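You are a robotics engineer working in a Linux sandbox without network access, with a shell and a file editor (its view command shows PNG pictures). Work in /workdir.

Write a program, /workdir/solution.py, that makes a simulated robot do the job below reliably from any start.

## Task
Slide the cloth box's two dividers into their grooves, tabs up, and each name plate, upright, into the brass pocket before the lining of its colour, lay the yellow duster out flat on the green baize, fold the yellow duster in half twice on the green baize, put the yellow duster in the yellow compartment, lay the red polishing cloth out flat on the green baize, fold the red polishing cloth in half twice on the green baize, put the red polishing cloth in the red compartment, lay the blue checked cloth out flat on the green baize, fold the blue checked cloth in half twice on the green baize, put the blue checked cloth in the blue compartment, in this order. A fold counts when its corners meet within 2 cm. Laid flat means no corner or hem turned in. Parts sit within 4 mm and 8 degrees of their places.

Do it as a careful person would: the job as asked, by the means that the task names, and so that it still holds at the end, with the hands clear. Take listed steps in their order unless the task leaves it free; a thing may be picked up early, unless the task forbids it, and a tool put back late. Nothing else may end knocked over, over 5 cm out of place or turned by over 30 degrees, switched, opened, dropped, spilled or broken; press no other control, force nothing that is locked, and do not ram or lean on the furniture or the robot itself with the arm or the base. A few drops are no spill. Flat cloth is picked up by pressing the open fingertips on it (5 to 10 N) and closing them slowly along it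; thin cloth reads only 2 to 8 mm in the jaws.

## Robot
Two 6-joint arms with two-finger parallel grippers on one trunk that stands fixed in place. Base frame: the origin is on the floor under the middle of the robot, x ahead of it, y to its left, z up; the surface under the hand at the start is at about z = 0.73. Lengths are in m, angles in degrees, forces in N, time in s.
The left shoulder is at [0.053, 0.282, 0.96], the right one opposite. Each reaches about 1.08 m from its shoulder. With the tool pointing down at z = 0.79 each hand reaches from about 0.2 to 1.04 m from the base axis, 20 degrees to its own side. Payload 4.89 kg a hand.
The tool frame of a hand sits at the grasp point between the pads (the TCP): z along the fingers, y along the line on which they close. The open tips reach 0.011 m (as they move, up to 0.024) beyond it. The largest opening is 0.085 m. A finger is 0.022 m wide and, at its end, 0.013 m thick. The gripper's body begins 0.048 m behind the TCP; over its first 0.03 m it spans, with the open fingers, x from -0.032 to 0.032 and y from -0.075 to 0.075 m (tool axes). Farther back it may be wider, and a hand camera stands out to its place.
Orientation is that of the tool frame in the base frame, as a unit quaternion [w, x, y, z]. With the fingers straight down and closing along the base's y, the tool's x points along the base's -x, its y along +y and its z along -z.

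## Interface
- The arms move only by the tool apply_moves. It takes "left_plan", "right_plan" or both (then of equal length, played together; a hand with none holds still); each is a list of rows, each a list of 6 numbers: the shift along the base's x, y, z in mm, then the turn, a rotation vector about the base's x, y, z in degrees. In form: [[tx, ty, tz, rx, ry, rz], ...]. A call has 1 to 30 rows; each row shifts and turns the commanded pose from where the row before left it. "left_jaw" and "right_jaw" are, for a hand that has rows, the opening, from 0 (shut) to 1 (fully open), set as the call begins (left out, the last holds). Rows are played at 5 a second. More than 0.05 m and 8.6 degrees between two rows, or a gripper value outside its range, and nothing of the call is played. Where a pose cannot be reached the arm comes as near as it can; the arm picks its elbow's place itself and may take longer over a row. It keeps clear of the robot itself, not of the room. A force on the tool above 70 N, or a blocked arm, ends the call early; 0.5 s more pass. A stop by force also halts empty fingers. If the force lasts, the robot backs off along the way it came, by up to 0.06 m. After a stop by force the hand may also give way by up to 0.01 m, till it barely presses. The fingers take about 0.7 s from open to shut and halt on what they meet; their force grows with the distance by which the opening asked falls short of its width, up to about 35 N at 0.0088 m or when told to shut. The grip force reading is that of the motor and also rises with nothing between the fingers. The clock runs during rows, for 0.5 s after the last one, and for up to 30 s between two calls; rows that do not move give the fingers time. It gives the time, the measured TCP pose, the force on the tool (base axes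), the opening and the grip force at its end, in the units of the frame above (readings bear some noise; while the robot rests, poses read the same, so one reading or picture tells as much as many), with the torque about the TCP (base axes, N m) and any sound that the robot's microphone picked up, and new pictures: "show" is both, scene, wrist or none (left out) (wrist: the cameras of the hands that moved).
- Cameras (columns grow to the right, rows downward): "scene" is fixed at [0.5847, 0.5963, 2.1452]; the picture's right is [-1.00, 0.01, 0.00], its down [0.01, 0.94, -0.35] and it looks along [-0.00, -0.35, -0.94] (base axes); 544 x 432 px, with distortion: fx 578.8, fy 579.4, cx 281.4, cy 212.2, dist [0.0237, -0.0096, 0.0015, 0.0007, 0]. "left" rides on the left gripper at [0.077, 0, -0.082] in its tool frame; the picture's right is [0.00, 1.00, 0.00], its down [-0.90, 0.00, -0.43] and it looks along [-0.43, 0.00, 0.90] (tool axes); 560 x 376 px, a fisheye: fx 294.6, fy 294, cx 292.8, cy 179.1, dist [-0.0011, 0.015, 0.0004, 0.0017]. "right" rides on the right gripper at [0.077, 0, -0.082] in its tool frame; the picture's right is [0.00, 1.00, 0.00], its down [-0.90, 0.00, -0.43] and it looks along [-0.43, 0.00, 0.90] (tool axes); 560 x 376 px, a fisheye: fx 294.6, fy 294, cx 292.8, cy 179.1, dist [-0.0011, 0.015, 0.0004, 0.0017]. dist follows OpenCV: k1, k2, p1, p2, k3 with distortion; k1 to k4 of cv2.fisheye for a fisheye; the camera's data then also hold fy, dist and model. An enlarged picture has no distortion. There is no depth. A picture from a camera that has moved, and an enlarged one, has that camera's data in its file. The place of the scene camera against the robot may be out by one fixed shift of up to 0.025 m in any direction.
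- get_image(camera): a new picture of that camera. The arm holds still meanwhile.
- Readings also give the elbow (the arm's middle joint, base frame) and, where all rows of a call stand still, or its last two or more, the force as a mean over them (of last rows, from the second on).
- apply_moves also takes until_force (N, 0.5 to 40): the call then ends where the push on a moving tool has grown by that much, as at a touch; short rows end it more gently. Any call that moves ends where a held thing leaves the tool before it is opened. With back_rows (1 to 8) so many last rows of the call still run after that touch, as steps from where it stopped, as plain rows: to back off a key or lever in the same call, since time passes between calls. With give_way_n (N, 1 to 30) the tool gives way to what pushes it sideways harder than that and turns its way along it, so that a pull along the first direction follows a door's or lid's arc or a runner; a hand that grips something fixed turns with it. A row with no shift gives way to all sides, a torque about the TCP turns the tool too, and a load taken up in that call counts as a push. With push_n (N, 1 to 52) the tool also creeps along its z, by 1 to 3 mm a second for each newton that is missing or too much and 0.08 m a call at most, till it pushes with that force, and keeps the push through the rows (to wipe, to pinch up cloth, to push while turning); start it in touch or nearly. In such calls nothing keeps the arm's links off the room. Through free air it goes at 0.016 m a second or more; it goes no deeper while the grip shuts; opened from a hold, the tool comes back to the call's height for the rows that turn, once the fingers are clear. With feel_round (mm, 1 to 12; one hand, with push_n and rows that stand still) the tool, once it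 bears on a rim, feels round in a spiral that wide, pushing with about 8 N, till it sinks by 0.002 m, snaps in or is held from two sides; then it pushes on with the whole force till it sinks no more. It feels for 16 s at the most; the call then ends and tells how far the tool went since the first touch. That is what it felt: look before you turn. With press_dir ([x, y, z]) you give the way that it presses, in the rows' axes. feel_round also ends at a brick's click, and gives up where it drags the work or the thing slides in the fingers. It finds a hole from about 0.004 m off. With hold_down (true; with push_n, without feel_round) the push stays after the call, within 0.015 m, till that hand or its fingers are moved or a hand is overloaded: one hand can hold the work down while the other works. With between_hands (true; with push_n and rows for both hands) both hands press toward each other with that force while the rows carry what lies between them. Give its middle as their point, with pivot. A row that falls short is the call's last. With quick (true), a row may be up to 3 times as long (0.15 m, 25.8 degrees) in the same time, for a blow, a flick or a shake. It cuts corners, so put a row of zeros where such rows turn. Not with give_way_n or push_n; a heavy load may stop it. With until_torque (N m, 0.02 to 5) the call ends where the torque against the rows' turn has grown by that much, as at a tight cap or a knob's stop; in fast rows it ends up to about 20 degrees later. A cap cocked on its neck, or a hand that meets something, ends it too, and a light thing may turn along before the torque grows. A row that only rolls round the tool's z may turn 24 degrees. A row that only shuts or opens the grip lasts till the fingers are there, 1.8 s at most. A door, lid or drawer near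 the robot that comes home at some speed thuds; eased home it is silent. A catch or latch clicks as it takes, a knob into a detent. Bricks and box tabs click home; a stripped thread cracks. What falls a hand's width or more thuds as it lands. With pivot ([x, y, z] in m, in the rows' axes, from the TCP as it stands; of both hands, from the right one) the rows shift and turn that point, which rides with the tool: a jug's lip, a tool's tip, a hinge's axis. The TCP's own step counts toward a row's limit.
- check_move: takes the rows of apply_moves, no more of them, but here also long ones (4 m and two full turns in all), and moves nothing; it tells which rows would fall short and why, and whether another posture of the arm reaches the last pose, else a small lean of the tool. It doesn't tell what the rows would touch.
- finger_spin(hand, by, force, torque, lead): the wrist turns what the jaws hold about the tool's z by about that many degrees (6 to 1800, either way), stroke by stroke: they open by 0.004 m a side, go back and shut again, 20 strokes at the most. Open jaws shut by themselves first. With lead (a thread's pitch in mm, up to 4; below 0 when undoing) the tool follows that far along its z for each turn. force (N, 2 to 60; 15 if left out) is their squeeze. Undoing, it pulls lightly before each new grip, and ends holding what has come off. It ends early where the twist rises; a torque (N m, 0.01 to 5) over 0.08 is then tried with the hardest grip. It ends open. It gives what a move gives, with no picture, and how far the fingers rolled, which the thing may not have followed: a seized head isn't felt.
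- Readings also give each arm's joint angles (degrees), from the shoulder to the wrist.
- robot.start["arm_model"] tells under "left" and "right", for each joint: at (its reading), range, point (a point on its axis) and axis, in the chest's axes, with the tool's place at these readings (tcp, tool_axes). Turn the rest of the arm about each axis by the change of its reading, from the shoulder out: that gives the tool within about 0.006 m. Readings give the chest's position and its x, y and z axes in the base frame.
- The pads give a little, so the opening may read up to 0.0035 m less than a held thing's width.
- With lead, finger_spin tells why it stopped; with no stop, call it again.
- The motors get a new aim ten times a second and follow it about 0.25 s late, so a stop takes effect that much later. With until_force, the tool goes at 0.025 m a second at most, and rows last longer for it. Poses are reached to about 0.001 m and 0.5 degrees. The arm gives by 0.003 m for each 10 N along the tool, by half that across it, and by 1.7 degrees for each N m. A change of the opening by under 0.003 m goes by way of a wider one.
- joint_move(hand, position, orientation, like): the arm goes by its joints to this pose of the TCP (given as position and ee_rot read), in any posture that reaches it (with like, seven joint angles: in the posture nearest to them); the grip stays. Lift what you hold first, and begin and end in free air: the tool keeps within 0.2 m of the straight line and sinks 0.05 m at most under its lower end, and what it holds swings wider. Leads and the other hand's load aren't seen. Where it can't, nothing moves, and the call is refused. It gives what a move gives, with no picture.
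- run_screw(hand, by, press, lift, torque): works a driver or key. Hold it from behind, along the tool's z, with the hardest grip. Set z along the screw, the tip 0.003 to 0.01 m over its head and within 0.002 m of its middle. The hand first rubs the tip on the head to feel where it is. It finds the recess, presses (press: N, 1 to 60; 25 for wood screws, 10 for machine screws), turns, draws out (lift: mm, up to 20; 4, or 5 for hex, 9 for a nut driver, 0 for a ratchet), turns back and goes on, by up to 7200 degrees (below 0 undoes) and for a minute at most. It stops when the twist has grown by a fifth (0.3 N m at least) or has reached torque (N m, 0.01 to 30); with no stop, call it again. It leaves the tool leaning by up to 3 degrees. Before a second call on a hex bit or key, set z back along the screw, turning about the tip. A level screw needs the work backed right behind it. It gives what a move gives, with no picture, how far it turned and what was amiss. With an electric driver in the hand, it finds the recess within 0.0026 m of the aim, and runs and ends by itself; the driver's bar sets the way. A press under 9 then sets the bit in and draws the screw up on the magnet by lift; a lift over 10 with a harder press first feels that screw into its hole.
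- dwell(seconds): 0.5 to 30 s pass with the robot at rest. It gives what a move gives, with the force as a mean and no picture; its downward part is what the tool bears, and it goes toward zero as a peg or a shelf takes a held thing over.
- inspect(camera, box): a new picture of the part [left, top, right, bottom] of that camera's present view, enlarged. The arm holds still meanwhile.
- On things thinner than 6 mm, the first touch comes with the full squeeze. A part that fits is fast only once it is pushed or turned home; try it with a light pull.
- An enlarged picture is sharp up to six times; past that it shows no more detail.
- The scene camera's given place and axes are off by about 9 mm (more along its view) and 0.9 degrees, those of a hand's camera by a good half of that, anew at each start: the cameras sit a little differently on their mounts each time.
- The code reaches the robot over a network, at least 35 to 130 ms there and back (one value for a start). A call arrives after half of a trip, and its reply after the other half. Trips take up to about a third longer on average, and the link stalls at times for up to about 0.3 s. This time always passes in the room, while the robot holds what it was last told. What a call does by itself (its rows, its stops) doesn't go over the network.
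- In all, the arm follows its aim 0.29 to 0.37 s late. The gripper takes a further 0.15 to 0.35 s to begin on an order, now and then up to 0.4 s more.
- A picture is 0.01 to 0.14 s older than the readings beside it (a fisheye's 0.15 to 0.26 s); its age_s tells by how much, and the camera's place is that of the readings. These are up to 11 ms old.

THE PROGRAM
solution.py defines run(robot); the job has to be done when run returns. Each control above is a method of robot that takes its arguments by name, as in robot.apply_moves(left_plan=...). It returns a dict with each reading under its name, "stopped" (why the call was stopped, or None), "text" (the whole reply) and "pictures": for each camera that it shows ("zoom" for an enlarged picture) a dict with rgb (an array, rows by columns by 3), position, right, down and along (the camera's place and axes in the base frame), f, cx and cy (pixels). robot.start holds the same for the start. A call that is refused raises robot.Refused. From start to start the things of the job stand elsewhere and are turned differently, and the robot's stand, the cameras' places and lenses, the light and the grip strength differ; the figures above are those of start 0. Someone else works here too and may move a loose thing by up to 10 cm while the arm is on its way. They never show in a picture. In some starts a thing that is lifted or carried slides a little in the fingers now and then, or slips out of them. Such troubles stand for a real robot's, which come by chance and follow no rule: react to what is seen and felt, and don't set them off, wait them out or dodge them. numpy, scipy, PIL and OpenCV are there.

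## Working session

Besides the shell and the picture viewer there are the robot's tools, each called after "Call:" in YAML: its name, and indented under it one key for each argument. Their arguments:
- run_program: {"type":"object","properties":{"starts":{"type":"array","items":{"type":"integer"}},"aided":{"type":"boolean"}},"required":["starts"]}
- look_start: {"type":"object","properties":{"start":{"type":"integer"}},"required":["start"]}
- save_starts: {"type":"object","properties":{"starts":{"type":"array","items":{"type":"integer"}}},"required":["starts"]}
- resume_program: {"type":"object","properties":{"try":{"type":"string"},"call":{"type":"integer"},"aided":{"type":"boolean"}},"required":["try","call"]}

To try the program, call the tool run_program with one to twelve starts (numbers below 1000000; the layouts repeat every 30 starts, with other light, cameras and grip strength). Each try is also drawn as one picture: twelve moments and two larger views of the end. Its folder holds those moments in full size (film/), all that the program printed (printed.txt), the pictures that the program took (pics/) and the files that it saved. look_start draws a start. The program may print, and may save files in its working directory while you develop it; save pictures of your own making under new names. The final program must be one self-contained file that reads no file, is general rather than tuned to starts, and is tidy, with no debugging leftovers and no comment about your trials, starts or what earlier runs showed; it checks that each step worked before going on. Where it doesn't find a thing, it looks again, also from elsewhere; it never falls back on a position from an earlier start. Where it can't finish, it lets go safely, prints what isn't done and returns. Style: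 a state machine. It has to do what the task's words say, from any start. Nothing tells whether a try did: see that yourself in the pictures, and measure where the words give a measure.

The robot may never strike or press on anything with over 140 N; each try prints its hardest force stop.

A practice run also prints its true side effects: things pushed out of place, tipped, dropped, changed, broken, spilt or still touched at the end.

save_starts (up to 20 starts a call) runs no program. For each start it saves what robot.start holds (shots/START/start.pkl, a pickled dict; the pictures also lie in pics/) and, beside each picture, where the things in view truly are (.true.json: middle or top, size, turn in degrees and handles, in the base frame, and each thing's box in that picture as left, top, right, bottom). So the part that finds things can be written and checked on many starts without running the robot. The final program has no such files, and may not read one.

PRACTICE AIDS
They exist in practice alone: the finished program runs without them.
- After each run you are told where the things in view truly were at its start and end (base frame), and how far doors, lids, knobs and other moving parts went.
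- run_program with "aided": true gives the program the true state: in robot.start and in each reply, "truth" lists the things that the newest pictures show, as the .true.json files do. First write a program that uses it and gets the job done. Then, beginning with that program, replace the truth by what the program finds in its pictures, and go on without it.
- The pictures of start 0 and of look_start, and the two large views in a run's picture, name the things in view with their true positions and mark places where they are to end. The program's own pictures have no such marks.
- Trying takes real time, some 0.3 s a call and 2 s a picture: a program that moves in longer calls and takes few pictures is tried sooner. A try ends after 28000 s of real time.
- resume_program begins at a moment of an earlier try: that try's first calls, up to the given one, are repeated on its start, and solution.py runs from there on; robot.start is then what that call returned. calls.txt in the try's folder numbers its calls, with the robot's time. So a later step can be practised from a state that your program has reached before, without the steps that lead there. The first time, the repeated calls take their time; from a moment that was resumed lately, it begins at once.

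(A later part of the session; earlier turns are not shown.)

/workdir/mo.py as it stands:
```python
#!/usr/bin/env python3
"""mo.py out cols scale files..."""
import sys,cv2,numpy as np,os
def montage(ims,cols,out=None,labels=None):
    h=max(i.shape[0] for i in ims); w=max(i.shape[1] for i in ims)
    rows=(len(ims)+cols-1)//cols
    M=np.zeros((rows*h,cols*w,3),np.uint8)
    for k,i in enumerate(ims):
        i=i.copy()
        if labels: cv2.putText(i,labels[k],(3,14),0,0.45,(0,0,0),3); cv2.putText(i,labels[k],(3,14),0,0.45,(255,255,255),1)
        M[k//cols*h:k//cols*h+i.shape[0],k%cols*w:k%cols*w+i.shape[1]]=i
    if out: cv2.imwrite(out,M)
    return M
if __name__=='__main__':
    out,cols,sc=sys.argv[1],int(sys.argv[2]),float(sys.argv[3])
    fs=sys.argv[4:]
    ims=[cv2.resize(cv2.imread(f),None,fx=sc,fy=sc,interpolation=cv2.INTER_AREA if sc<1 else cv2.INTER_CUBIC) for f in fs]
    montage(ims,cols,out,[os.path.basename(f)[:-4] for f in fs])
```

```bash
cd /workdir; cat src/e_outline.py src/f_pair.py src/g_cloth.py
```

```text
# ---------------------------------------------------------------- a cloth's outline

Corner = namedtuple("Corner", "tip legs angle blunt")


class Outline:
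    """The outline of the cloth of one colour on the table, counter-clockwise."""

    def __init__(self, views, colour, plan, allowed=None):
        seen = np.array([view.sees(plan.points) for view in views])
        colours = np.array([view.colours(plan.points) for view in views])
        cloth = np.array([morph(coloured(c, colour), cv2.MORPH_CLOSE, 7 if colour == "blue" else 3) for c in colours])
        mask = np.all(cloth | ~seen, axis=0) & seen.any(axis=0)
        if allowed is not None:
            mask &= allowed
        self.plan = plan
        self.mask = biggest_patch(morph(mask, cv2.MORPH_OPEN, 3))
        self.picture = (colours * seen[..., None]).sum(0) / np.maximum(seen.sum(0), 1)[..., None]  #DBG
        contours, _ = cv2.findContours(self.mask.astype(np.uint8), cv2.RETR_EXTERNAL, cv2.CHAIN_APPROX_NONE)
        if not contours:
            raise Trouble(f"nothing {colour} was seen where it was looked for")
        self.points = plan.place(contours[0][:, 0])
        x, y = self.points.T
        area = np.sum(x * np.roll(y, -1) - y * np.roll(x, -1)) / 2
        self.points, self.area = self.points[::1 if area > 0 else -1], abs(area)
        self.mask = plan.region(self.points)
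        rows, columns = np.nonzero(self.mask)
        self.middle = plan.place([columns.mean(), rows.mean()])
        unseen = ~seen.any(axis=0)
        unseen[[0, -1]] = unseen[:, [0, -1]] = True
        self.cut_off = np.sum(morph(unseen, cv2.MORPH_DILATE, 5) & self.mask) * plan.cell > 0.03
        self.corners = self.find_corners() if self.area > 0.002 else []

    def covers(self, points):
        return sample(self.mask.astype(np.float32), self.plan.pixel(points)) > 0.5

    def gap(self, point):
        return np.linalg.norm(self.points - point, axis=1).min()

    def leg(self, index, sense):
        """The straight stretch that leaves the outline's point: a point of it, its way and its length."""
        run = np.roll(self.points, -index, axis=0)
        run = np.vstack([run[:1], run[:0:-1]]) if sense < 0 else run
        first = int(0.008 / self.plan.cell)
        last = first + 4
        while last < len(run) // 2:
            chord = run[last] - run[first]
            if np.abs((run[first:last] - run[first]) @ across(unit(chord))).max() > 0.002 + 0.02 * np.linalg.norm(chord):
                break
            last += 2
        part = run[first:min(last - 3, first + int(0.07 / self.plan.cell))]
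        way = np.linalg.svd(part - part.mean(0))[2][0]
        return part.mean(0), way * np.sign(way @ (run[last] - run[0])), np.linalg.norm(run[last - 2] - run[0])

    def find_corners(self):
        """The outline's convex bends, each with the two straight legs that meet in it."""
        arm = int(0.02 / self.plan.cell)
        before = self.points - np.roll(self.points, arm, axis=0)
        after = np.roll(self.points, -arm, axis=0) - self.points
        bend = np.degrees(np.arctan2(before[:, 0] * after[:, 1] - before[:, 1] * after[:, 0], np.sum(before * after, 1)))
        corners = []
        while bend.max() > 40:
            index = int(np.argmax(bend))
            bend[np.arange(index - arm, index + arm + 1) % len(bend)] = 0
            (p, u, a), (q, v, b) = self.leg(index, 1), self.leg(index, -1)
            angle = np.degrees(np.arccos(np.clip(u @ v, -1, 1)))
            tip = p + u * ((q - p) @ across(v)) / (u @ across(v)) if 50 < angle < 130 else self.points[index]
            corners.append(Corner(tip, ((u, a), (v, b)), angle, self.gap(tip)))
        return corners

    def frame(self):
        """The corners of the smallest rectangle round it: near right, far right, far left, near left."""
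        box = cv2.boxPoints(cv2.minAreaRect((self.points * 1000).astype(np.float32))).astype(float) / 1000
        return np.array(sorted(box, key=lambda p: heading(p - box.mean(0))))

    def corner_near(self, point, within=0.035):
        near = [corner for corner in self.corners if np.linalg.norm(corner.tip - point) < within]
        return min(near, key=lambda corner: np.linalg.norm(corner.tip - point), default=None)

    def quadrilateral(self):
        """Its four outermost points, in the order of frame."""
        frame = self.frame()
        return np.array([self.points[np.argmax(self.points @ unit(p - frame.mean(0)))] for p in frame])

    def straying(self, polygon):
        """How far the outline gets from a polygon."""
        contour = (polygon * 1000).astype(np.float32)
        return max(abs(cv2.pointPolygonTest(contour, tuple(p), True)) for p in self.points[::3] * 1000) / 1000
# ---------------------------------------------------------------- both hands on a cloth

LEANS = sorted(product(range(-30, 50, 10), repeat=2), key=lambda leans: leans[0] ** 2 + leans[1] ** 2)
LOOSE = 0.012


class Stand(namedtuple("Stand", "x y height angle span tilt", defaults=[0.0])):
    """A place of the two hands side by side, their fingers closing across the line between them.

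    x, y is the middle between the fingertips, height their height over the table, angle the
    heading from the right to the left, and tilt how far the fingers point to the pair's front.
    """

    @staticmethod
    def on(left, right, height=0.0):
        return Stand(*(left + right)[:2] / 2, height, 90 + wrap(heading(left - right) - 90),
                     np.linalg.norm((left - right)[:2]))

    @property
    def middle(self):
        return np.array([self.x, self.y])

    @property
    def front(self):
        return toward(self.angle - 90)

    def point(self, hand):
        return self.middle + toward(self.angle) * SIDE[hand] * self.span / 2

    def moved(self, by=(0.0, 0.0), **changes):
        return self._replace(x=self.x + by[0], y=self.y + by[1], **changes)

    def toward(self, other, share):
        return Stand(*(np.array(self) + share * (np.array(other) - self)))


class Pair:
    """The two hands working together on the table."""

    def __init__(self, body, table):
        self.body, self.table = body, table
        self.leans = (0, 0)

    def present(self):
        left, right = (self.body.pose(hand)([0, 0, tip_reach(0)]) for hand in HANDS)
        return Stand.on(left, right, (left[2] + right[2]) / 2 - self.table.level)

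    def hand_at(self, hand, stand, lean, opening):
        """A hand's pose at a stand, leaning so far outward; off the table it tilts as need be."""
        inward = stand.angle - (180 if hand == "left" else 0)
        point = at(stand.point(hand), self.table.level + stand.height)
        for more in (0,) if stand.height < 0.002 else (0, 12, -12, 24, -24, 36, -36):
            r = turn(at(-toward(stand.angle), 0) * (stand.tilt + more)) @ pointing(inward, lean, inward)
            pose = tips_at(point, r, opening)
            if self.body.reaches(hand, pose) and (stand.height > 0.1 or self.body.room(pose, opening) > 0.004):
                return pose
        return None

    def plan(self, stands, openings, leans=None):
        """The least leans with which both hands can take these stands, and their poses there; or None."""
        known = {}

        def path(hand, lean):
            if (hand, lean) not in known:
                poses = list(takewhile(bool, (self.hand_at(hand, s, lean, w) for s, w in zip(stands, openings))))
                known[hand, lean] = poses if len(poses) == len(stands) else None
            return known[hand, lean]

        for left, right in ([leans] if leans else []) + LEANS:
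            if path("left", left) and path("right", right):
                paths = {"left": path("left", left), "right": path("right", right)}
                if all(self.body.clearance(dict(zip(HANDS, poses))) > 0.003 for poses in zip(*paths.values())):
                    return (left, right), paths
        return None

    def route(self, stands, opening=0.0, start=None, leans=None):
        """The leans and paths that take the hands from start through these stands, or None."""
        marks = []
        for last, stand in zip([start or self.present(), *stands], stands):
            count = int(abs(stand.angle - last.angle) // 30) + 1
            marks += [last.toward(stand, (k + 1) / count) for k in range(count)]
        planned = self.plan(marks, [opening] * len(marks), leans)
        if planned:
            return planned
        paths = {hand: [] for hand in HANDS}
        for mark in marks:
            planned = self.plan([mark], [opening], leans if mark.height < 0.07 else None)
            if planned is None:
                return None
            for hand in HANDS:
                paths[hand] += planned[1][hand]
        return planned[0], paths

    def move(self, stands, opening=0.0, brisk=False, **how):
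        """Go through stands, keeping the present leans where that can be done."""
        route = self.route(stands, opening, leans=self.leans)
        if route is None:
            raise Trouble("the two hands cannot go that way together")
        self.leans, paths = route
        (self.body.hurry if brisk else self.body.travel)(paths, **how)

    def lookout(self):
        return Stand(*self.table.middle, 0.27, 90, 0.19)

    def to_lookout(self):
        """Bring the empty hands over the baize, each camera over its half."""
        here, there = self.present(), self.lookout()
        wide = {hand: WIDEST for hand in HANDS}
        self.leans = None
        if here.span < 0.4 and self.route([here.moved(height=max(here.height, 0.11)), there]):
            self.move([here.moved(height=max(here.height, 0.11)), there], brisk=True, jaws=wide, rest=2)
        else:
            self.table.send({hand: path[0] for hand, path in self.plan([there], [0])[1].items()}, jaws=wide, rest=2)

    def pinch(self, stand, drift, opening):
        """Pinch so that the fingers shut at a stand, having drifted there; tells whether both hold cloth."""
        first = stand.moved(-drift)
        self.move([first.moved(height=0.09)], opening, brisk=True, jaws={hand: opening for hand in HANDS})
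        self.move([first.moved(height=0.02), first.moved(height=0.0005)], opening, step=0.025)
        self.body.pinch({hand: drift for hand in HANDS}, opening)
        return self.holding()

    def holding(self):
        return all(self.body.holds_cloth(hand) for hand in HANDS)

    def stretch(self):
        """Draw the hands apart until the cloth is taut; gives the span at which it is barely so."""
        if self.body.shift({hand: [0, 0.1 * SIDE[hand], 0] for hand in HANDS}, step=0.005, until_force=2):
            raise Trouble("the cloth did not come taut between the hands")
        return self.present().span - 0.006

    def let_go(self, stand, sweep):
        """Ease the fingers open, and sweep the one behind over the hem to lay it down."""
        self.body.stay(HANDS, 1, jaw=LOOSE)
        self.move([stand.moved(sweep), stand.moved(sweep, height=0.04)], LOOSE, step=0.013)
# ---------------------------------------------------------------- a cloth

SIDE_LENGTH = 0.27
BITE = 0.022
END_INSET = 0.016
HEM_OPENING = 0.033
PINCH = 0.044

Hold = namedtuple("Hold", "kind a b inward")


def squareness(corner):
    """How much a bend of the outline looks like one of the cloth's own corners, from 0 to 1."""
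    shortest = min(length for _, length in corner.legs)
    return float(np.exp(-((corner.angle - 90) / 16) ** 2 - (corner.blunt / 0.012) ** 2) * min(1, shortest / 0.05))


def on_hem(kind, a, b, inward):
    """The hold of a hem by its two ends."""
    way = unit(b - a)
    inward = across(way) * np.sign(across(way) @ inward)
    return Hold(kind, a + END_INSET * way + BITE * inward, b - END_INSET * way + BITE * inward, inward)


def holds(outline, rng):
    """Ways to take hold of a cloth that is not yet flat, the most promising first."""
    found = []
    for p, q in combinations(outline.corners, 2):
        way, length = unit(q.tip - p.tip), np.linalg.norm(q.tip - p.tip)
        (u, _), (p_in, _) = sorted(p.legs, key=lambda leg: -leg[0] @ way)
        (v, _), (q_in, _) = sorted(q.legs, key=lambda leg: leg[0] @ way)
        straight = min(u @ way, -v @ way) > np.cos(np.radians(18)) and p_in @ q_in > 0
        score = min(squareness(p), squareness(q)) * np.exp(-((length - SIDE_LENGTH + 0.003) / 0.018) ** 2)
        if straight and score > 0.12:
            hold = on_hem("hem", p.tip, q.tip, p_in + q_in)
            found.append((3 + score + 0.3 * hold.inward[0], hold))
    for corner in outline.corners:
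        score = squareness(corner) * (1 + 3 * np.linalg.norm(corner.tip - outline.middle)) / 1.5
        (u, run), (v, _) = sorted(corner.legs, key=lambda leg: -leg[1])
        if score < 0.25:
            continue
        if run > 0.12:
            hold = on_hem("leg", corner.tip, corner.tip + u * min(run, 0.24), v)
            found.append((1 + score * rng.uniform(0.7, 1.3), hold))
        if run > 0.07:
            near = corner.tip + u * min(run - 0.02, 0.09) + v * 0.012
            far = outline.points[np.argmax(np.linalg.norm(outline.points - near, axis=1))]
            hold = Hold("skew", near, far + 0.018 * unit(outline.middle - far), None)
            found.append((1 + score * rng.uniform(0.7, 1.3), hold))
    for angle in rng.uniform(0, 180, 6):
        reach = outline.points @ toward(angle)
        a, b = (p + 0.018 * unit(outline.middle - p) for p in outline.points[[np.argmin(reach), np.argmax(reach)]])
        found.append((np.linalg.norm(a - b), Hold("span", a, b, None)))
    return [hold for _, hold in sorted(found, key=lambda entry: -entry[0])]


class Cloth:
    """One cloth, and the moves that lay it out and fold it."""

    def __init__(self, colour, body, table):
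        self.colour, self.body, self.table = colour, body, table
        self.pair = Pair(body, table)
        self.rng = np.random.default_rng(0)

    def outline(self, views, low, high, height=0.002):
        plan = Plan(low, high, self.table.level + height, 0.001)
        return Outline(views, self.colour, plan, self.table.free(plan, views))

    def look(self):
        """The cloth's outline on the baize, from both hands."""
        self.pair.to_lookout()
        middle = self.table.middle
        return self.outline([self.body.look(hand) for hand in HANDS], middle - (0.2, 0.25), middle + (0.2, 0.25))

    def ends(self, outline):
        """Places to pinch a heap at, as (point, way into it); those farthest from its middle tend to come first."""
        picks = {int(np.argmax(outline.points @ toward(angle))) for angle in range(0, 360, 20)}
        ends = sorted(outline.points[list(picks)],
                      key=lambda p: -np.linalg.norm(p - outline.middle) * self.rng.uniform(0.85, 1.15))
        return [(p + 0.022 * unit(outline.middle - p), unit(outline.middle - p)) for p in ends] + [
            (outline.middle, toward(angle)) for angle in (0, 90)]

    def catch(self, outline):
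        """Pinch a heap by an end with one hand; gives the hand."""
        body, table = self.body, self.table
        for point, inward in self.ends(outline):
            hand = "left" if point[1] > 0.5 * table.middle[1] else "right"
            out = body.outward(hand, point)
            for yaw in sorted((heading(inward) + 90, heading(inward) - 90), key=lambda a: abs(wrap(a - out))):
                r = body.stance(hand, at(point, table.level + 0.02), yaw).r
                if abs(r[2, 1]) < 0.1 and body.room(tips_at(at(point, table.level), r, PINCH), PINCH) > 0.005:
                    break
            else:
                continue
            dbg_outline("heap", outline, [point])  #DBG
            table.send({OTHER[hand]: None})
            table.send({hand: tips_at(at(point, table.level + 0.1), r, PINCH)}, jaws={hand: PINCH})
            body.travel({hand: [tips_at(at(point, table.level + 0.018), r, PINCH)]}, step=0.03)
            body.shift({hand: -0.025 * UP}, step=0.005, until_force=4)
            body.pinch({hand: np.zeros(2)}, PINCH)
            body.shift({hand: 0.06 * UP})
            if not body.holds_cloth(hand):
                raise Trouble("the heap was not caught")
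            return hand
        raise Trouble("there is no room to take hold of the heap")

    def trail(self, hand):
        """Let the cloth hang from one hand, and trail it across the baize."""
        body, table, side = self.body, self.table, SIDE[hand]
        here = body.pose(hand)
        marks = [table.at(-0.02, 0.19 * side, 0.39), table.at(-0.02, 0.17 * side, 0.3),
                 table.at(-0.02, -0.08 * side, 0.07), table.at(-0.02, -0.15 * side, 0.04)]
        path = [body.stance(hand, at(here.p, table.level + 0.39), body.arms[hand].yaw(here))]
        body.travel({hand: path + [body.stance(hand, mark) for mark in marks]})
        body.stay([hand], 1, jaw=0.02)
        body.shift({hand: [0, -0.03 * side, 0]})
        body.shift({hand: 0.08 * UP})

    def hanging(self, stand):
        slack = max(stand.span - 0.02, 0.09)
        return [stand.moved(height=0.06, span=slack), stand.moved(height=0.2, span=slack),
                Stand(self.table.middle[0] - 0.11, self.table.middle[1], 0.29, 90, slack)]

    @staticmethod
    def approach(hold):
        """How the hands drift as they close on a hold, and how wide they open for it."""
        return (np.zeros(2), PINCH) if hold.inward is None else (hold.inward * HEM_OPENING / 2, HEM_OPENING)

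    def arrange(self, hold):
        """The stand at which the hands can take a hold and lift the cloth by it, or None."""
        pair, (drift, opening) = self.pair, self.approach(hold)
        for stand in sorted((Stand.on(hold.a, hold.b), Stand.on(hold.b, hold.a)), key=lambda s: abs(s.angle - 90)):
            planned = abs(stand.angle - 90) < 125 and pair.plan([stand.moved(-drift), stand], [opening, 0])
            if planned and pair.route([stand.moved(height=0.09), *self.hanging(stand)], start=pair.lookout()):
                pair.leans = planned[0]
                return stand
        return None

    def lay(self, hold, stand):
        """Pinch at a stand, let the cloth hang taut between the hands, and trail it down on the baize."""
        pair, (x, y) = self.pair, self.table.middle
        if not pair.pinch(stand, *self.approach(hold)):
            self.body.stay(HANDS, 1, jaw=0.03)
            raise Trouble("the cloth was not caught by both hands")
        *lift, hang = self.hanging(stand)
        pair.move(lift, step=0.05)
        pair.leans = None
        pair.move([hang], step=0.05)
        span = pair.stretch()
        dbg("taut", stand.span, span)  #DBG
        sweep = np.array([BITE + LOOSE / 2, 0])
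        end = Stand(x + (0.125 if hold.kind == "hem" else 0.11) - BITE, y, 0.004, 90, span)
        while not pair.plan([end.moved(sweep)], [LOOSE], pair.leans) and end.x > x:
            end = end.moved((-0.004, 0))
        back = self.table.near - 0.02 if hold.kind == "hem" else x - 0.155
        pair.move([end._replace(x=back, height=0.28), end._replace(x=back, height=0.235),
                   end.moved((-0.065, 0), height=0.04), end], step=0.04)
        pair.let_go(end, sweep)

    def fold(self, carried, kept, height, drag, tilt, spy):
        """Carry two corners over onto the two opposite ones."""
        pair = self.pair
        way = unit(kept.mean(0) - carried.mean(0))
        hold = on_hem("hem", *carried, way)
        drift, opening = self.approach(hold)
        half = SIDE_LENGTH / 2 - BITE
        sweep = way * (BITE + LOOSE / 2)

        def landing(corners, stand):
            goal = on_hem("hem", *corners, -way)
            end = min(Stand.on(goal.a, goal.b, height), Stand.on(goal.b, goal.a, height),
                      key=lambda s: abs(s.angle - stand.angle))
            return end._replace(span=stand.span, tilt=-tilt * np.sign(end.front @ way))

        def rising(stand):
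            top = stand.moved(way * (half - drag), height=half - 0.004)
            if drag:
                return [stand.moved(height=0.075 + drag), top]
            return [stand.moved(way * 0.3 * half, height=0.5 * half), top]

        def sinking(end):
            return [end.moved(-way * back * half, height=height + up * half, tilt=end.tilt * (1 - back))
                    for back, up in ((0.5, 0.62), (0.17, 0.2), (0, 0))]

        options = []
        for stand in (Stand.on(hold.a, hold.b), Stand.on(hold.b, hold.a)):
            end = landing(kept - drag * way, stand)
            stands = [stand.moved(-drift), stand, *rising(stand), *sinking(end), end.moved(sweep)]
            planned = abs(stand.angle - 90) < 125 and pair.plan(stands, [opening] + [0] * 6 + [LOOSE])
            if planned:
                options.append((np.abs(planned[0]).sum() + abs(stand.angle - 90) / 10, planned[0], stand))
        if not options:
            raise Trouble("the fold is out of the hands' reach")
        _, pair.leans, stand = min(options)
        dbg("fold stand", np.array(stand), pair.leans)  #DBG
        if not pair.pinch(stand, drift, opening):
            self.body.stay(HANDS, 1, jaw=0.03)
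            raise Trouble("the hem was not caught by both hands")
        spy("shut")
        pair.move(rising(stand), step=0.03, rest=1)
        spy("top")
        kept = kept - drag * way
        below = self.outline([self.body.look(hand) for hand in HANDS], kept.min(0) - 0.07, kept.max(0) + 0.07)
        corners = [below.corner_near(point) for point in kept]
        dbg_outline("under", below, kept)  #DBG
        dbg("kept moved", [c and c.tip - k for c, k in zip(corners, kept)])  #DBG
        kept = np.array([corner.tip if corner else point for corner, point in zip(corners, kept)])
        end = landing(kept, stand)
        pair.move(sinking(end), step=0.025)
        spy("land")
        self.body.stay(HANDS, 1, jaw=LOOSE)
        spy("open")
        pair.move([end.moved(sweep / 2)], LOOSE, step=0.013)
        spy("half")
        pair.move([end.moved(sweep)], LOOSE, step=0.013)
        spy("swept")
        pair.move([end.moved(sweep, height=0.04)], LOOSE, step=0.013)
        return kept
```

```bash
cd /workdir; cat exp/common.py exp/cl.py exp/e11.py dev/dbg.py dev/lay.py dev/fake.py dev/vz.py sh.sh
```

```text
import pickle, os
def setup(robot):
    if 'arm_model' not in robot.start or 'left_position' not in robot.start:
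        st=pickle.load(open(f'/workdir/shots/{start_number()}/start.pkl','rb'))
        r=robot.apply_moves(left_plan=[[0]*6])
        r['arm_model']=st['arm_model']; r['chest position']=st['chest position']; robot.start=r
    body=Body(robot); table=Table(body)
    f=f'/workdir/dev/cal/{start_number()}.pkl'
    if os.path.exists(f):
        m,table.middle,table.level,table.near=pickle.load(open(f,'rb')); body.mounts.update(m)
    else:
        table.survey(); dbg_save(f,(body.mounts,table.middle,table.level,table.near))
    return body,table
def scene(body,table,half=0.3):
    v=View('scene',pickle.load(open(f'/workdir/shots/{start_number()}/start.pkl','rb'))['pictures']['scene'])
    c=v.project(table.at(0,0,0.03)); r=half*v.focal[0]/np.linalg.norm(v.pose.p-table.at(0,0))
    return body.look('scene',[max(c[0]-r*1.25,0),max(c[1]-r,0),min(c[0]+r*1.25,543),min(c[1]+r,431)])
def plan_image(view,table,name,marks=(),half=(0.2,0.26),centre=None):
    c=table.middle if centre is None else centre[:2]
    plan=Plan(c-half,c+half,table.level+0.002,0.001)
    im=np.ascontiguousarray(view.colours(plan.points))
    for m in marks: cv2.circle(im,tuple(int(x) for x in plan.pixel(m)),5,(255,0,255),1)
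    dbg_image(name,im[::-1,::-1])
def outline(view,table,colour,centre=None,half=(0.2,0.26)):
    c=table.middle if centre is None else centre[:2]
    plan=Plan(c-half,c+half,table.level+0.002,0.001)
    m=biggest_patch(morph(morph(coloured(view.colours(plan.points),colour),cv2.MORPH_CLOSE,7),cv2.MORPH_OPEN,3))
    cs,_=cv2.findContours(m.astype(np.uint8),cv2.RETR_EXTERNAL,cv2.CHAIN_APPROX_NONE)
    return plan.place(max(cs,key=len)[:,0]),m.sum()*1e-6
def pinch(body,table,poses,width=0.04,high=0.05):
    hands=list(poses)
    table.send({h:Pose(at(p.p,table.level+0.125),p.r) for h,p in poses.items()},jaws={h:width for h in hands})
    body.travel({h:[Pose(at(p.p,table.level+high),p.r)] for h,p in poses.items()},step=0.03)
    for h in hands:
        body.shift({h:-(high-0.015)*UP},step=0.005,until_force=4)
    body.stay(hands,2,push_n=7)
    body.stay(hands,2,jaw=0,push_n=7)

def tail(o,r=0.03):
    k=np.argmin(o[:,0]); n=len(o)
    def walk(s):
        j=k
        while np.linalg.norm(o[j%n]-o[k])<r: j+=s
        return unit(o[j%n]-o[k])
    a,b=walk(1),walk(-1)
    dbg('tail',o[k],np.degrees(np.arccos(a@b)))
    return o[k],unit(a+b)
def grip_pose(body,hand,p,d,z):
    best=None
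    for off in (90,-90):
        yaw=wrap(heading(d)+off)
        c=abs(wrap(yaw-body.outward(hand,p)))+0.5*abs(wrap(-135*SIDE[hand]+off-body.outward(hand,p)))
        if best is None or c<best[0]: best=(c,yaw,off)
    return body.stance(hand,at(p,z),best[1]),best[2]
def lay_two(body,table,off,name,final=False,start=0.17,inw=135):
    x0=table.near-table.middle[0]-0.06
    def P(h,x,d,z): return Pose(table.at(x,SIDE[h]*d/2,z),pointing(wrap(-inw*SIDE[h]+off[h])))
    up={h:Pose(at(body.pose(h).p,table.level+0.30),body.pose(h).r) for h in HANDS}
    mid=(up['left'].p+up['right'].p)/2
    up={h:Pose(mid+unit(up[h].p-mid)*0.10,up[h].r) for h in HANDS}
    body.travel({h:[up[h],P(h,x0,0.2,0.33)] for h in HANDS},step=0.035)
    body.shift({h:[0,0.075*SIDE[h],0] for h in HANDS},step=0.005,until_force=3)
    body.stay(HANDS,2)
    d=body.pose('left').p[1]-body.pose('right').p[1]; dbg('taut',d,body.force('left'),body.force('right'))
    d-=0.006
    scene(body,table)
    body.travel({h:[P(h,x0,d,0.11),P(h,x0+0.06,d,0.06)] for h in HANDS},step=0.04)
    body.travel({h:[P(h,0.08,d,0.05),P(h,0.115,d,0.032)] for h in HANDS},step=0.03)
    return d
def top_view(body,table,h,name):
    table.send({h:body.viewpoint(h,table.at(-0.0,0.0),0.39,0,13,10,-90*SIDE[h])},rest=2,jaws={h:WIDEST})
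    v=body.look(h); plan_image(v,table,name); return v

def own(body,h):
    return body.look(h,[293-75,179-25,293+75,179+125])
def watch(body,table,h,p,az,dist=0.2,lean=55):
    """hand h looks at p from the side, pointing toward az"""
    pose=body.viewpoint(h,p,dist,az,12,lean,az)
    table.send({h:pose},rest=2,jaws={h:WIDEST})
def zoom_at(body,h,p,half=0.06):
    v=View(h,body.robot.start['pictures'][h]) if False else None
    pose=body.pose(h); R=pose.r
    cam=Pose(pose(CAMERA),R@np.array([[0,1,0],[-0.9,0,-0.43],[-0.43,0,0.9]]).T)
    c=cam.inverse()(p); r=np.hypot(c[0],c[1]); a=np.arctan2(r,c[2]); px=c[:2]/r*a*294+[290,182]
    w=half/np.linalg.norm(c)*294
    return body.look(h,[max(px[0]-w*1.4,0),max(px[1]-w,0),min(px[0]+w*1.4,559),min(px[1]+w,375)])
def take_tail(body,table,h,colour,off,name,w=0.045,inset=0.026):
    for k in range(3):
        v=top_view(body,table,h,name); o,area=outline(v,table,colour)
        tip,d=tail(o)
        pose,off[h]=grip_pose(body,h,tip+inset*d,d,table.level+0.025)
        pinch(body,table,{h:pose},w)
        body.shift({h:0.06*UP},step=0.02); own(body,h)
        dbg('grip',body.opening(h))
        if body.opening(h)>0.0006: return
def heap(body,table,h,colour,c):
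    table.send({OTHER[h]:None,h:body.viewpoint(h,at(c,table.level),0.33,0,14)},rest=2,jaws={h:WIDEST})
    v=body.look(h); o,area=outline(v,table,colour,c,(0.17,0.14)); m=o.mean(0)
    k=np.argmax(np.linalg.norm(o-m,axis=1)); d=unit(m-o[k]); p=o[k]+0.025*d
    yaw=wrap(heading(d)+90,180)
    pinch(body,table,{h:Pose(at(p,0),pointing(yaw))},0.045)
    r=body.pose(h).r; y=0.09*SIDE[h]
    x0=table.near-table.middle[0]-0.06
    body.travel({h:[body.stance(h,at(p,table.level+0.40),yaw),Pose(table.at(x0,y,0.40),pointing(0))]})
    body.travel({h:[Pose(table.at(x0,y,0.12),pointing(0)),Pose(table.at(x0+0.06,y,0.06),pointing(0)),Pose(table.at(0.13,y,0.08),pointing(0)),Pose(table.at(0.15,y+0.03*SIDE[h],0.20),pointing(0))]},step=0.04)
def corner_at(o,k,r=0.03):
    n=len(o); out=[]
    for s in (1,-1):
        j=k
        while np.linalg.norm(o[j%n]-o[k])<r: j+=s
        u=unit(o[j%n]-o[k])
        while abs(j-k)<n//2:
            j+=s; pts=o[np.arange(k,j,s)%n]-o[k]; w=unit(pts[-1])
            if np.abs(pts@across(w)).max()>0.005: break
            u=w; L=np.linalg.norm(pts[-1])
        out.append((u,np.linalg.norm(o[j%n]-o[k])))
    return out
def heap(body,table,h,colour,c):
    table.send({OTHER[h]:None,h:body.viewpoint(h,at(c,table.level),0.33,0,14)},rest=2,jaws={h:WIDEST})
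    v=body.look(h); o,area=outline(v,table,colour,c,(0.17,0.14)); m=o.mean(0)
    k=np.argmax(np.linalg.norm(o-m,axis=1)); d=unit(m-o[k]); p=o[k]+0.018*d
    yaw=wrap(heading(d)+90,180); off=round(wrap(yaw-heading(d)))
    plan_image(v,table,'heap',[p],(0.17,0.14),c)
    pinch(body,table,{h:Pose(at(p,0),pointing(yaw))},0.045)
    s=SIDE[h]; x0=table.near-table.middle[0]-0.05; R=pointing(0)
    body.travel({h:[body.stance(h,at(p,table.level+0.38),yaw),Pose(table.at(x0,-0.08*s,0.38),R)]})
    body.travel({h:[Pose(table.at(x0,-0.1*s,0.12),R),Pose(table.at(x0+0.06,-0.08*s,0.06),R),Pose(table.at(0.11,0.2*s,0.06),R)]},step=0.045)
    return off
def take(body,table,h,colour,off,name,hem=False,w=0.045,inset=0.02):
    for k in range(3):
        v=top_view(body,table,h,name); o,area=outline(v,table,colour)
        k=np.argmax(np.linalg.norm(o-body.pose(OTHER[h]).p[:2],axis=1)) if hem else np.argmin(o[:,0])
        (u1,l1),(u2,l2)=sorted(corner_at(o,k),key=lambda e:-e[1]); d=unit(u1+u2); p=o[k]+inset*d
        dbg('tail',o[k],np.degrees(np.arccos(u1@u2)),l1,l2,'dist',np.linalg.norm(o[k]-body.pose(OTHER[h]).p[:2]))
        if hem:
            d=unit(u2-u1*(u1@u2)); p=o[k]+u1*min(0.085,l1-0.025)+0.012*d
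        plan_image(v,table,name+'m',[p]); 
        pose,off[h]=grip_pose(body,h,p,d,table.level+0.025)
        pinch(body,table,{h:pose},w)
        body.shift({h:0.06*UP},step=0.03); own(body,h)
        dbg('grip',body.opening(h))
        if body.opening(h)>0.0006: return
def lay_two(body,table,off,d0,z_end=0.032,x_end=0.10):
    x0=table.near-table.middle[0]-0.05
    def P(h,x,d,z): return Pose(table.at(x,SIDE[h]*d/2,z),pointing(wrap(-135*SIDE[h]+off[h])))
    mid=(body.pose('left').p+body.pose('right').p)/2
    up={h:Pose(at(mid+unit(at(body.pose(h).p-mid,0))*0.10,table.level+0.27),body.pose(h).r) for h in HANDS}
    body.travel({h:[up[h],P(h,x0,0.2,0.30)] for h in HANDS},step=0.045)
    body.shift({h:[0,0.075*SIDE[h],0] for h in HANDS},step=0.005,until_force=2)
    d=body.pose('left').p[1]-body.pose('right').p[1]; dbg('taut',d,body.force('left'),body.force('right'))
    d-=0.008
    body.travel({h:[P(h,x0,d,0.13),P(h,x0+0.06,d,0.07),P(h,x_end,d,z_end)] for h in HANDS},step=0.04)
    return d
def top_view(body,table,h,name):
    table.send({h:body.viewpoint(h,table.at(-0.015,0.0),0.39,0,13,8,-90*SIDE[h])},rest=2,jaws={h:WIDEST})
    v=body.look(h); return v
def square(v,table,colour,name):
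    o,area=outline(v,table,colour)
    box=cv2.boxPoints(cv2.minAreaRect((o*1000).astype(np.float32)))/1000
    c=box.mean(0); box=np.array(sorted(box,key=lambda p:heading(p-c)))  # near-right, far-right, far-left, near-left
    dbg(name,'area',area,'sides',[round(np.linalg.norm(a-b),4) for a,b in sides(box)],'gaps',[round(np.linalg.norm(o-b,axis=1).min(),4) for b in box],'centre',c-table.middle)
    plan_image(v,table,name,box)
    return box
def truth_of(colour):
    for t in _S.get('truth') or []:
        if t['name'].startswith(colour) and ('cloth' in t['name'] or 'duster' in t['name']): return {k:v for k,v in t.items() if k not in ('name','box')}
def true_obstacles(body,table):
    from lay import truth
    T=truth(start_number()%30); c=np.array(T['yellow compartment']['top']); box=Pose.flat(c[0],c[1],table.level,T['cloth box']['yaw'])
    B=lambda P,x,y,hx,hy,h:(P*Pose([x,y,0]),np.array([hx,hy,h]))
    O=body.obstacles
    O['box']=[B(box,0,0,0.269,0.0955,0.05)]+[B(box,x,-0.1,0.0435,0.0095,0.026) for x in (-0.176,0,0.176)]+[B(box,x,-0.0965,0.035,0.008,0.07) for x in (-0.176,0,0.176)]
    for k in ('slotted block','plate block'):
        if k in T:
            t=T[k]; O[k]=[B(Pose.flat(*t['centre'][:2],table.level,t['yaw']),0,0,t['size'][0]/2,t['size'][1]/2,0.07)]
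    return box,T
def find(cloth):
    body,table,colour=cloth.body,cloth.table,cloth.colour
    h='right' if colour=='blue' else 'left'
    c=table.at(*{'yellow':(-0.04,0.36),'red':(0.23,0.36),'blue':(0,-0.28)}[colour]); views=[]
    for k,d in enumerate((0.07,-0.07)):
        table.send({OTHER[h]:None,h:body.viewpoint(h,c,0.36,0,14).shifted([0,d,0])},rest=2,jaws={h:WIDEST}); views.append(body.look(h))
    plan=Plan(c[:2]-0.18,c[:2]+0.18,table.level+0.008,0.001)
    ok=table.free(plan,views)
    if colour=='yellow': ok&=plan.points[...,0]<table.middle[0]+0.13
    return Outline(views,colour,plan,ok)
def state(o,colour,name):
    q=o.quadrilateral(); sd=np.array([np.linalg.norm(a-b) for a,b in sides(q)]); cs=[o.corner_near(p,0.02) for p in q]
    dbg(name,colour,'area',round(o.area,4),'sides',sd,'stray',round(o.straying(q),4),[c and (round(c.angle),round(c.blunt*1000)) for c in cs],truth_of(colour))
    return q,sd,cs
def flat(o,colour):
    q,sd,cs=state(o,colour,'state')
    return sd.min()>0.255 and o.straying(q)<0.011 and o.area>0.07
def closeups(cloth,pts,name):
    body,table=cloth.body,cloth.table
    body.shift({h:0.03*UP for h in HANDS}); ims=[]
    for h in HANDS:
        v=body.look(h)
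        p=min(pts,key=lambda p:np.linalg.norm(p-body.pose(h).p[:2])); c=v.project(at(p,table.level+0.004))
        z=body.look(h,[max(c[0]-75,0),max(c[1]-75,0),min(c[0]+75,559),min(c[1]+75,375)])
        plan=Plan(p-0.04,p+0.04,table.level+0.004,0.0004); im=np.ascontiguousarray(z.colours(plan.points))
        cv2.circle(im,tuple(int(x) for x in plan.pixel(p)),2,(255,0,255),-1); ims.append(im[::-1,::-1])
    dbg_image(name,np.vstack(ims))
def own2(body,name):
    ims=[body.look(h,[293-75,179-15,293+75,179+105]).rgb for h in HANDS]
    dbg_image(name,np.vstack([cv2.resize(i,(250,200),interpolation=cv2.INTER_AREA) for i in ims]))
def recover(cloth):
    body,table,pair=cloth.body,cloth.table,cloth.pair
    held=[h for h in HANDS if 0.0006<body.opening(h)<0.009]
    high=pair.present().height>0.05
    if len(held)==1 and high:
        h=held[0]; table.send({OTHER[h]:None}); cloth.trail(h)
    elif held and high:
        pair.move([Stand(*table.middle,0.04,90,0.2)]); body.stay(HANDS,1,jaw=0.04)
    else:
        body.stay(HANDS,1,jaw=0.03); body.shift({h:0.08*UP for h in HANDS})
def flatten(cloth,tries=9):
    colour=cloth.colour
    for n in range(4):
        try: cloth.trail(cloth.catch(find(cloth))); break
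        except Trouble as e: dbg('trouble',e)
    for n in range(tries):
        o=cloth.look()
        if flat(o,colour):
            dbg_outline(colour,o,[],'flat'); dbg('FLAT after',n); return o
        stand=None
        if o.area>0.021:
            for hold in holds(o,cloth.rng):
                stand=cloth.arrange(hold)
                if stand is not None: break
        try:
            if stand is None:
                dbg('hold one'); cloth.trail(cloth.catch(o))
            else:
                dbg_outline(colour,o,[hold.a,hold.b],hold.kind); dbg('hold',hold.kind,np.array(stand))
                cloth.lay(hold,stand)
        except Trouble as e:
            dbg('trouble',e); recover(cloth)
    raise Trouble('not flat')
def clear_away(cloth):
    """put the cloth out of the way (experiments only)"""
    body,table=cloth.body,cloth.table
    h=cloth.catch(cloth.look()); c=np.array([t['top'] for t in body.robot.start['truth'] if t['name']==cloth.colour+' compartment'][0])
    body.travel({h:[body.stance(h,at(body.pose(h).p,table.level+0.33),body.arms[h].yaw(body.pose(h))),body.stance(h,at(c,table.level+0.33)),body.stance(h,at(c,table.level+0.08))]})
    body.stay([h],1,jaw=0.04); body.shift({h:0.08*UP})
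def run(robot):
    body,table=setup(robot); true_obstacles(body,table); S=start_number()
    for k,colour in enumerate((('yellow','red'),('red','blue'),('blue','yellow'))[S%3]):
      try:
        cloth=Cloth(colour,body,table); cloth.rng=np.random.default_rng(S*3+k)
        q=flatten(cloth).quadrilateral(); t={'yellow':0.0022,'red':0.0014,'blue':0.0014}[colour]
        tilt=(0,30)[(S//3+k)%2]; dbg('VARIANT',colour,tilt)
        a,b=(q[[3,2]],q[[0,1]]) if table.middle[1]<0.1 else (q[[0,1]],q[[3,2]])
        kept=cloth.fold(a,b,2*t+0.002,0.0,tilt,lambda n:own2(body,f'a{tilt}{n}')); closeups(cloth,kept,'c1')
        o=cloth.look(); q,_,_=state(o,colour,'fold1'); dbg_outline('fold1',o,kept)
        kept=cloth.fold(q[[0,3]],q[[1,2]],4*t+0.003,0.055,tilt,lambda n:own2(body,f'b{tilt}{n}')); closeups(cloth,kept,'c2')
        o=cloth.look(); q,_,_=state(o,colour,'fold2'); dbg_outline('fold2',o,kept)
      except Trouble as e:
        dbg('FAILED',e); recover(cloth)
      if k==0: clear_away(cloth)
import os, pickle, sys, time, re
import numpy as np, cv2
np.set_printoptions(precision=4, suppress=True, linewidth=220)
_S = {"log": None, "n": 0, "t0": time.time(), "t": 0, "v": 0, "im": 0, "off": False}
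def dbg(*a):
    if _S["off"]:
        if _S["off"] == "print": print(*a)
        return
    if _S["log"] is None: _S["log"] = open("log.txt", "a")
    print(f"[c{_S['n']} t{_S['t']:.0f} r{time.time()-_S['t0']:.0f}]", *a, file=_S["log"], flush=True)
def dbg_call(body, plans, jaws, options):
    r = body.readings; _S["n"] += 1; _S["t"] = r["t"]
    extra = [l[:170] for l in r["text"].split("\n") if not l.startswith(("left_", "right_", "t:", "chest", "left joints", "right joints", "stops so far"))]
    o = ""
    for k, p in plans.items():
        h = k[:-5]
        o += f" {h[0].upper()}{len(p)} {np.array(r[h+'_position'])} F{r.get(h+'_mean force', r[h+'_contact_force'])} w{r[h+'_opening']*1000:.1f}"
    dbg("  mv", o, options or "", extra or "")
def dbg_view(camera, picture, mount, grip=None):
    _S["n"] += 1; _S["v"] += 1
    os.makedirs("views", exist_ok=True)
    p = dict(picture); p["rgb"] = cv2.imencode(".png", p["rgb"])[1]
    pickle.dump((camera, p, mount, grip and (grip[0].p, grip[0].r, grip[1])), open(f"views/{_S['n']:04d}.pkl", "wb"))
    dbg("  look", camera)
def load_view(f):
    camera, p, mount, *g = pickle.load(open(f, "rb")); p["rgb"] = cv2.imdecode(p["rgb"], 1)
    load_view.grip = g[0] if g else None
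    return camera, p, mount
def dbg_image(name, rgb):
    if _S["off"]:
        _S["last"] = rgb; return
    os.makedirs("dbg", exist_ok=True); _S["im"] += 1
    cv2.imwrite(f"dbg/{_S['n']:04d}_{_S['im']:03d}_{name}.jpg", np.ascontiguousarray(np.clip(rgb, 0, 255).astype(np.uint8)[..., ::-1]), [cv2.IMWRITE_JPEG_QUALITY, 92])
def start_number():
    m = re.search(r"start(\d+)", os.getcwd()); return int(m.group(1)) if m else -1
def dbg_save(name, obj):
    pickle.dump(obj, open(name, "wb"))

def get_view(L, f):
    c, p, m = load_view(f); g = load_view.grip
    return L.View(c, p, m, g and (L.Pose(g[0], g[1]), g[2]))
def dbg_outline(name, outline, marks=(), text=""):
    im = np.ascontiguousarray(outline.picture).astype(np.uint8); P = outline.plan
    px = lambda p: tuple(int(round(v)) for v in P.pixel(p))
    for c in getattr(outline, "corners", []):
        for u, L in c.legs: cv2.line(im, px(c.tip), px(c.tip + u * L), (255, 255, 255), 1)
    for m in marks: cv2.circle(im, px(m), 7, (255, 0, 255), 2)
    im = np.ascontiguousarray(im[::-1, ::-1])
    cv2.putText(im, f"{text} {outline.area:.4f}", (4, im.shape[0] - 6), 0, 0.6, (0, 0, 0), 3)
    cv2.putText(im, f"{text} {outline.area:.4f}", (4, im.shape[0] - 6), 0, 0.6, (255, 255, 255), 1)
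    dbg_image(name, im)
import json,glob,numpy as np,pickle
def truth(n):
    T={}
    for f in glob.glob(f'/workdir/shots/{n}/**/*.true.json',recursive=True):
        d=json.load(open(f)); d=d if isinstance(d,list) else d.get('things',d)
        for t in d:
            k=t['name']; p=t.get('middle',t.get('top',t.get('centre')))
            if k=='divider':
                T.setdefault(k,[])
                if not any(np.allclose(p,q['centre']) for q in T[k]): T[k].append(t)
            else: T[k]=t
    return T
if __name__=='__main__':
    for n in range(30):
        T=truth(n); b=np.array(T['green baize']['top'])
        def f(k):
            if k not in T: return ' '*20
            t=T[k]; p=np.array(t.get('middle',t.get('top',t.get('centre'))))-b
            return f"({p[0]:+.3f},{p[1]:+.3f},{t.get('yaw',0):+4.0f})"
        print(n,b[:2],f('cloth box'),f('slotted block'),f('plate block'),f('yellow duster'),f('red polishing cloth'),f('blue checked cloth'))
"""offline reach test of the cloth plans on all layouts"""
import sys; sys.path.insert(0,'/workdir/dev')
import lib as L; from lib import *; from dbg import _S; _S['off']=True
import pickle; from lay import truth
def make(n):
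    class R: start=pickle.load(open(f'/workdir/shots/{n}/start.pkl','rb'))
    body=Body(R); table=Table(body); T=truth(n); table.middle=np.array(T['green baize']['top'][:2]); table.level=0.73; table.near=table.middle[0]-0.1675
    return body,table,T
"""vz.py run pattern -> full-size zooms that went into dbg images matching the pattern"""
import sys,cv2,glob,os
sys.path[:0]=['/workdir/dev','/workdir']
from dbg import load_view
from mo import montage
ims=[];lab=[]
for f in sys.argv[3:]:
    d=f.split('/dbg/')[0]; n=int(os.path.basename(f)[:4])
    for k in (n-1,n):
        im=load_view(f'{d}/views/{k:04d}.pkl')[1]['rgb'][...,::-1]; h,w=im.shape[:2]
        im=im[int(h*0.12):int(h*0.75),int(w*0.25):int(w*0.75)]; s=float(sys.argv[2])
        ims.append(cv2.resize(im,(int(s),int(s)),interpolation=cv2.INTER_AREA)); lab.append(d[-2:]+os.path.basename(f)[9:-4])
montage(ims,int(sys.argv[1]),'/workdir/v/a.png',lab)
#!/bin/bash
# sh.sh cols scale globs...  -> v/a.png
c=$1; s=$2; shift; shift
python3 /workdir/mo.py /workdir/v/a.png $c $s "$@"
```

```bash
cd /workdir; for d in runs/015_start* runs/017_start*; do awk -v d=$(basename $d) '/VARIANT/{v=$5" "$6} /fold stand/{f=1;k++} f&&/push_n/{l=$0} f&&l!=""&&!/push_n/&&/ mv /{n=split(l,a," w"); printf "%s %s fold%d %s %s | ", d, v, k, substr(a[2],1,4), substr(a[3],1,4); f=0;l=""} END{print ""}' $d/log.txt; done; cat exp/e10.py | head -50
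```

```text
015_start0  fold1 2.6  2.4  | 015_start0  fold2 1.4  2.0  | 




015_start4  fold1 2.1  2.4  | 015_start4  fold2 2.1  2.1  | 015_start4  fold3 2.4  2.3  | 015_start4  fold4 5.5  1.7  | 015_start4  fold5 2.0  1.6  | 015_start4  fold6 2.1  1.8  | 
017_start0 yellow 0 fold1 2.2  2.5  | 017_start0 yellow 0 fold2 1.3  2.0  | 017_start0 red 30 fold3 0.2  2.8  | 
017_start1 red 0 fold1 3.2  2.7  | 017_start1 red 0 fold2 6.1  2.1  | 
017_start19 red 0 fold1 2.5  2.8  | 017_start19 red 0 fold2 2.9  1.8  | 017_start19 blue 30 fold3 1.3  2.0  | 017_start19 blue 30 fold4 1.9  1.9  | 
017_start2 blue 0 fold1 1.7  2.6  | 017_start2 blue 0 fold2 1.8  1.6  | 017_start2 yellow 30 fold3 2.4  2.0  | 017_start2 yellow 30 fold4 2.6  1.2  | 
017_start26 blue 0 fold1 2.3  2.4  | 017_start26 blue 0 fold2 3.4  2.1  | 017_start26 yellow 30 fold3 2.5  1.6  | 017_start26 yellow 30 fold4 6.7  3.0  | 
017_start3 yellow 30 fold1 1.9  0.3  | 
017_start4 red 30 fold1 2.4  2.2  | 
017_start5 yellow 0 fold1 2.2  2.7  | 017_start5 yellow 0 fold2 2.5  2.2  | 
017_start6 yellow 0 fold1 0.0  2.8  | 017_start6 red 30 fold2 8.1  1.8  | 017_start6 red 30 fold3 3.4  1.8  | 
017_start7 red 0 fold1 1.8  2.2  | 017_start7 red 0 fold2 3.7  0.0  | 
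017_start8 blue 0 fold1 2.0  2.1  | 017_start8 blue 0 fold2 3.0  2.3  | 
017_start9 yellow 30 fold1 0.3  3.7  | 017_start9 red 0 fold2 2.7  2.9  | 017_start9 red 0 fold3 5.1  3.4  | 
exec(open('/workdir/exp/e9.py').read().split('def run')[0])
def own2(body,name):
    ims=[body.look(h,[293-75,179-15,293+75,179+105]).rgb for h in HANDS]
    dbg_image(name,np.vstack([cv2.resize(i,(400,320),interpolation=cv2.INTER_AREA) for i in ims]))
def fold(self, carried, kept, height, name):
    pair = self.pair; body=self.body
    way = unit(kept.mean(0) - carried.mean(0))
    grips = on_hem(*carried, way)
    def landing(corners, stand):
        a, b = (p - (TAB + HEM_INSET) * way for p in on_hem(*corners, way))
        ends = (pair.stand(a, b, height), pair.stand(b, a, height))
        end = min(ends, key=lambda s: abs(s[3] - stand[3]))
        end[4] = stand[4]
        return end
    def arc(stand):
        end = landing(kept - way * PINCH / 2, stand)
        rise = np.array([0, 0, 0.4 * np.linalg.norm((end - stand)[:2]), 0, 0])
        return [stand + share * (end - stand) + lift * rise for share, lift in ((0.15, 0.55), (0.4, 1), (0.6, 0.95), (0.85, 0.4), (1, 0))]
    stand = pair.arrange(*grips, arc)
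    pair.move([stand + [0, 0, 0.06, 0, 0]], PINCH, brisk=True, jaws={hand: PINCH for hand in HANDS})
    pair.move([stand + [0, 0, 0.022, 0, 0], stand + [0, 0, 0.001, 0, 0]], PINCH, step=0.02)
    own2(body,name+'down')
    body.pinch(HANDS); own2(body,name+'shut')
    pair.move(arc(stand)[:2], step=0.03, rest=1); own2(body,name+'top')
    plan = Plan(kept.min(0) - 0.07, kept.max(0) + 0.07, self.table.level + 0.002, 0.001)
    below = Outline([self.body.look(hand) for hand in HANDS], self.colour, plan, self.clear_of_box(plan))
    corners = [below.corner_near(point - way * PINCH / 4) for point in kept]
    dbg("kept moved", [c and c.tip - k for c, k in zip(corners, kept)])  #DBG
    kept = np.array([corner.tip if corner else point - way * PINCH / 4 for corner, point in zip(corners, kept)])
    end = landing(kept, stand)
    top = arc(stand)[1]
    pair.move([top + share * (end - top) + [0, 0, lift, 0, 0] for share, lift in ((0.35, 0.015), (0.75, 0.005), (1, 0))], step=0.025)
    own2(body,name+'land')
    body.stay(HANDS, 1, jaw=0.012); own2(body,name+'open')
    body.shift({hand: at(way * 0.018, 0) for hand in HANDS}, step=0.01); own2(body,name+'s1')
    body.shift({hand: at(way * 0.018, 0) for hand in HANDS}, step=0.01); own2(body,name+'s2')
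    body.shift({hand: at(way * 0.006, 0.025) for hand in HANDS}, step=0.015); own2(body,name+'up')
    return kept
def run(robot):
    body,table=setup(robot); colour='yellow'
    cloth=Cloth(colour,body,table)
    o=cloth.look(); q,_,_=state(o,colour,'state'); dbg_outline('flat',o)
    kept=fold(cloth,q[[3,2]],q[[0,1]],0.006,'a'); closeups(cloth,kept,'c1')
    o=cloth.look(); q,_,_=state(o,colour,'fold1'); dbg_outline('fold1',o,kept)
    kept=fold(cloth,q[[0,3]],q[[1,2]],0.012,'b'); closeups(cloth,kept,'c2')
    o=cloth.look(); q,_,_=state(o,colour,'fold2'); dbg_outline('fold2',o,kept)
```

```bash
cd /workdir; ls runs/017_start0/dbg | head -40; ./sh.sh 4 0.9 $(ls runs/017_start0/dbg/*_{yellow,red}.jpg | head -8) $(ls runs/017_start2/dbg/*_blue.jpg | head -4)
```

```text
0004_001_heap.jpg
0015_002_heap.jpg
0029_003_yellow.jpg
0043_004_yellow.jpg
0055_005_yellow.jpg
0070_006_yellow.jpg
0078_007_a0shut.jpg
0081_008_a0top.jpg
0083_009_under.jpg
0086_010_a0land.jpg
0089_011_a0open.jpg
0092_012_a0half.jpg
0095_013_a0swept.jpg
0101_014_c1.jpg
0104_015_fold1.jpg
0112_016_b0shut.jpg
0115_017_b0top.jpg
0117_018_under.jpg
0120_019_b0land.jpg
0123_020_b0open.jpg
0126_021_b0half.jpg
0129_022_b0swept.jpg
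0135_023_c2.jpg
0138_024_fold2.jpg
0141_025_heap.jpg
0155_026_heap.jpg
0169_027_red.jpg
0181_028_red.jpg
0194_029_red.jpg
0205_030_red.jpg
0220_031_red.jpg
```

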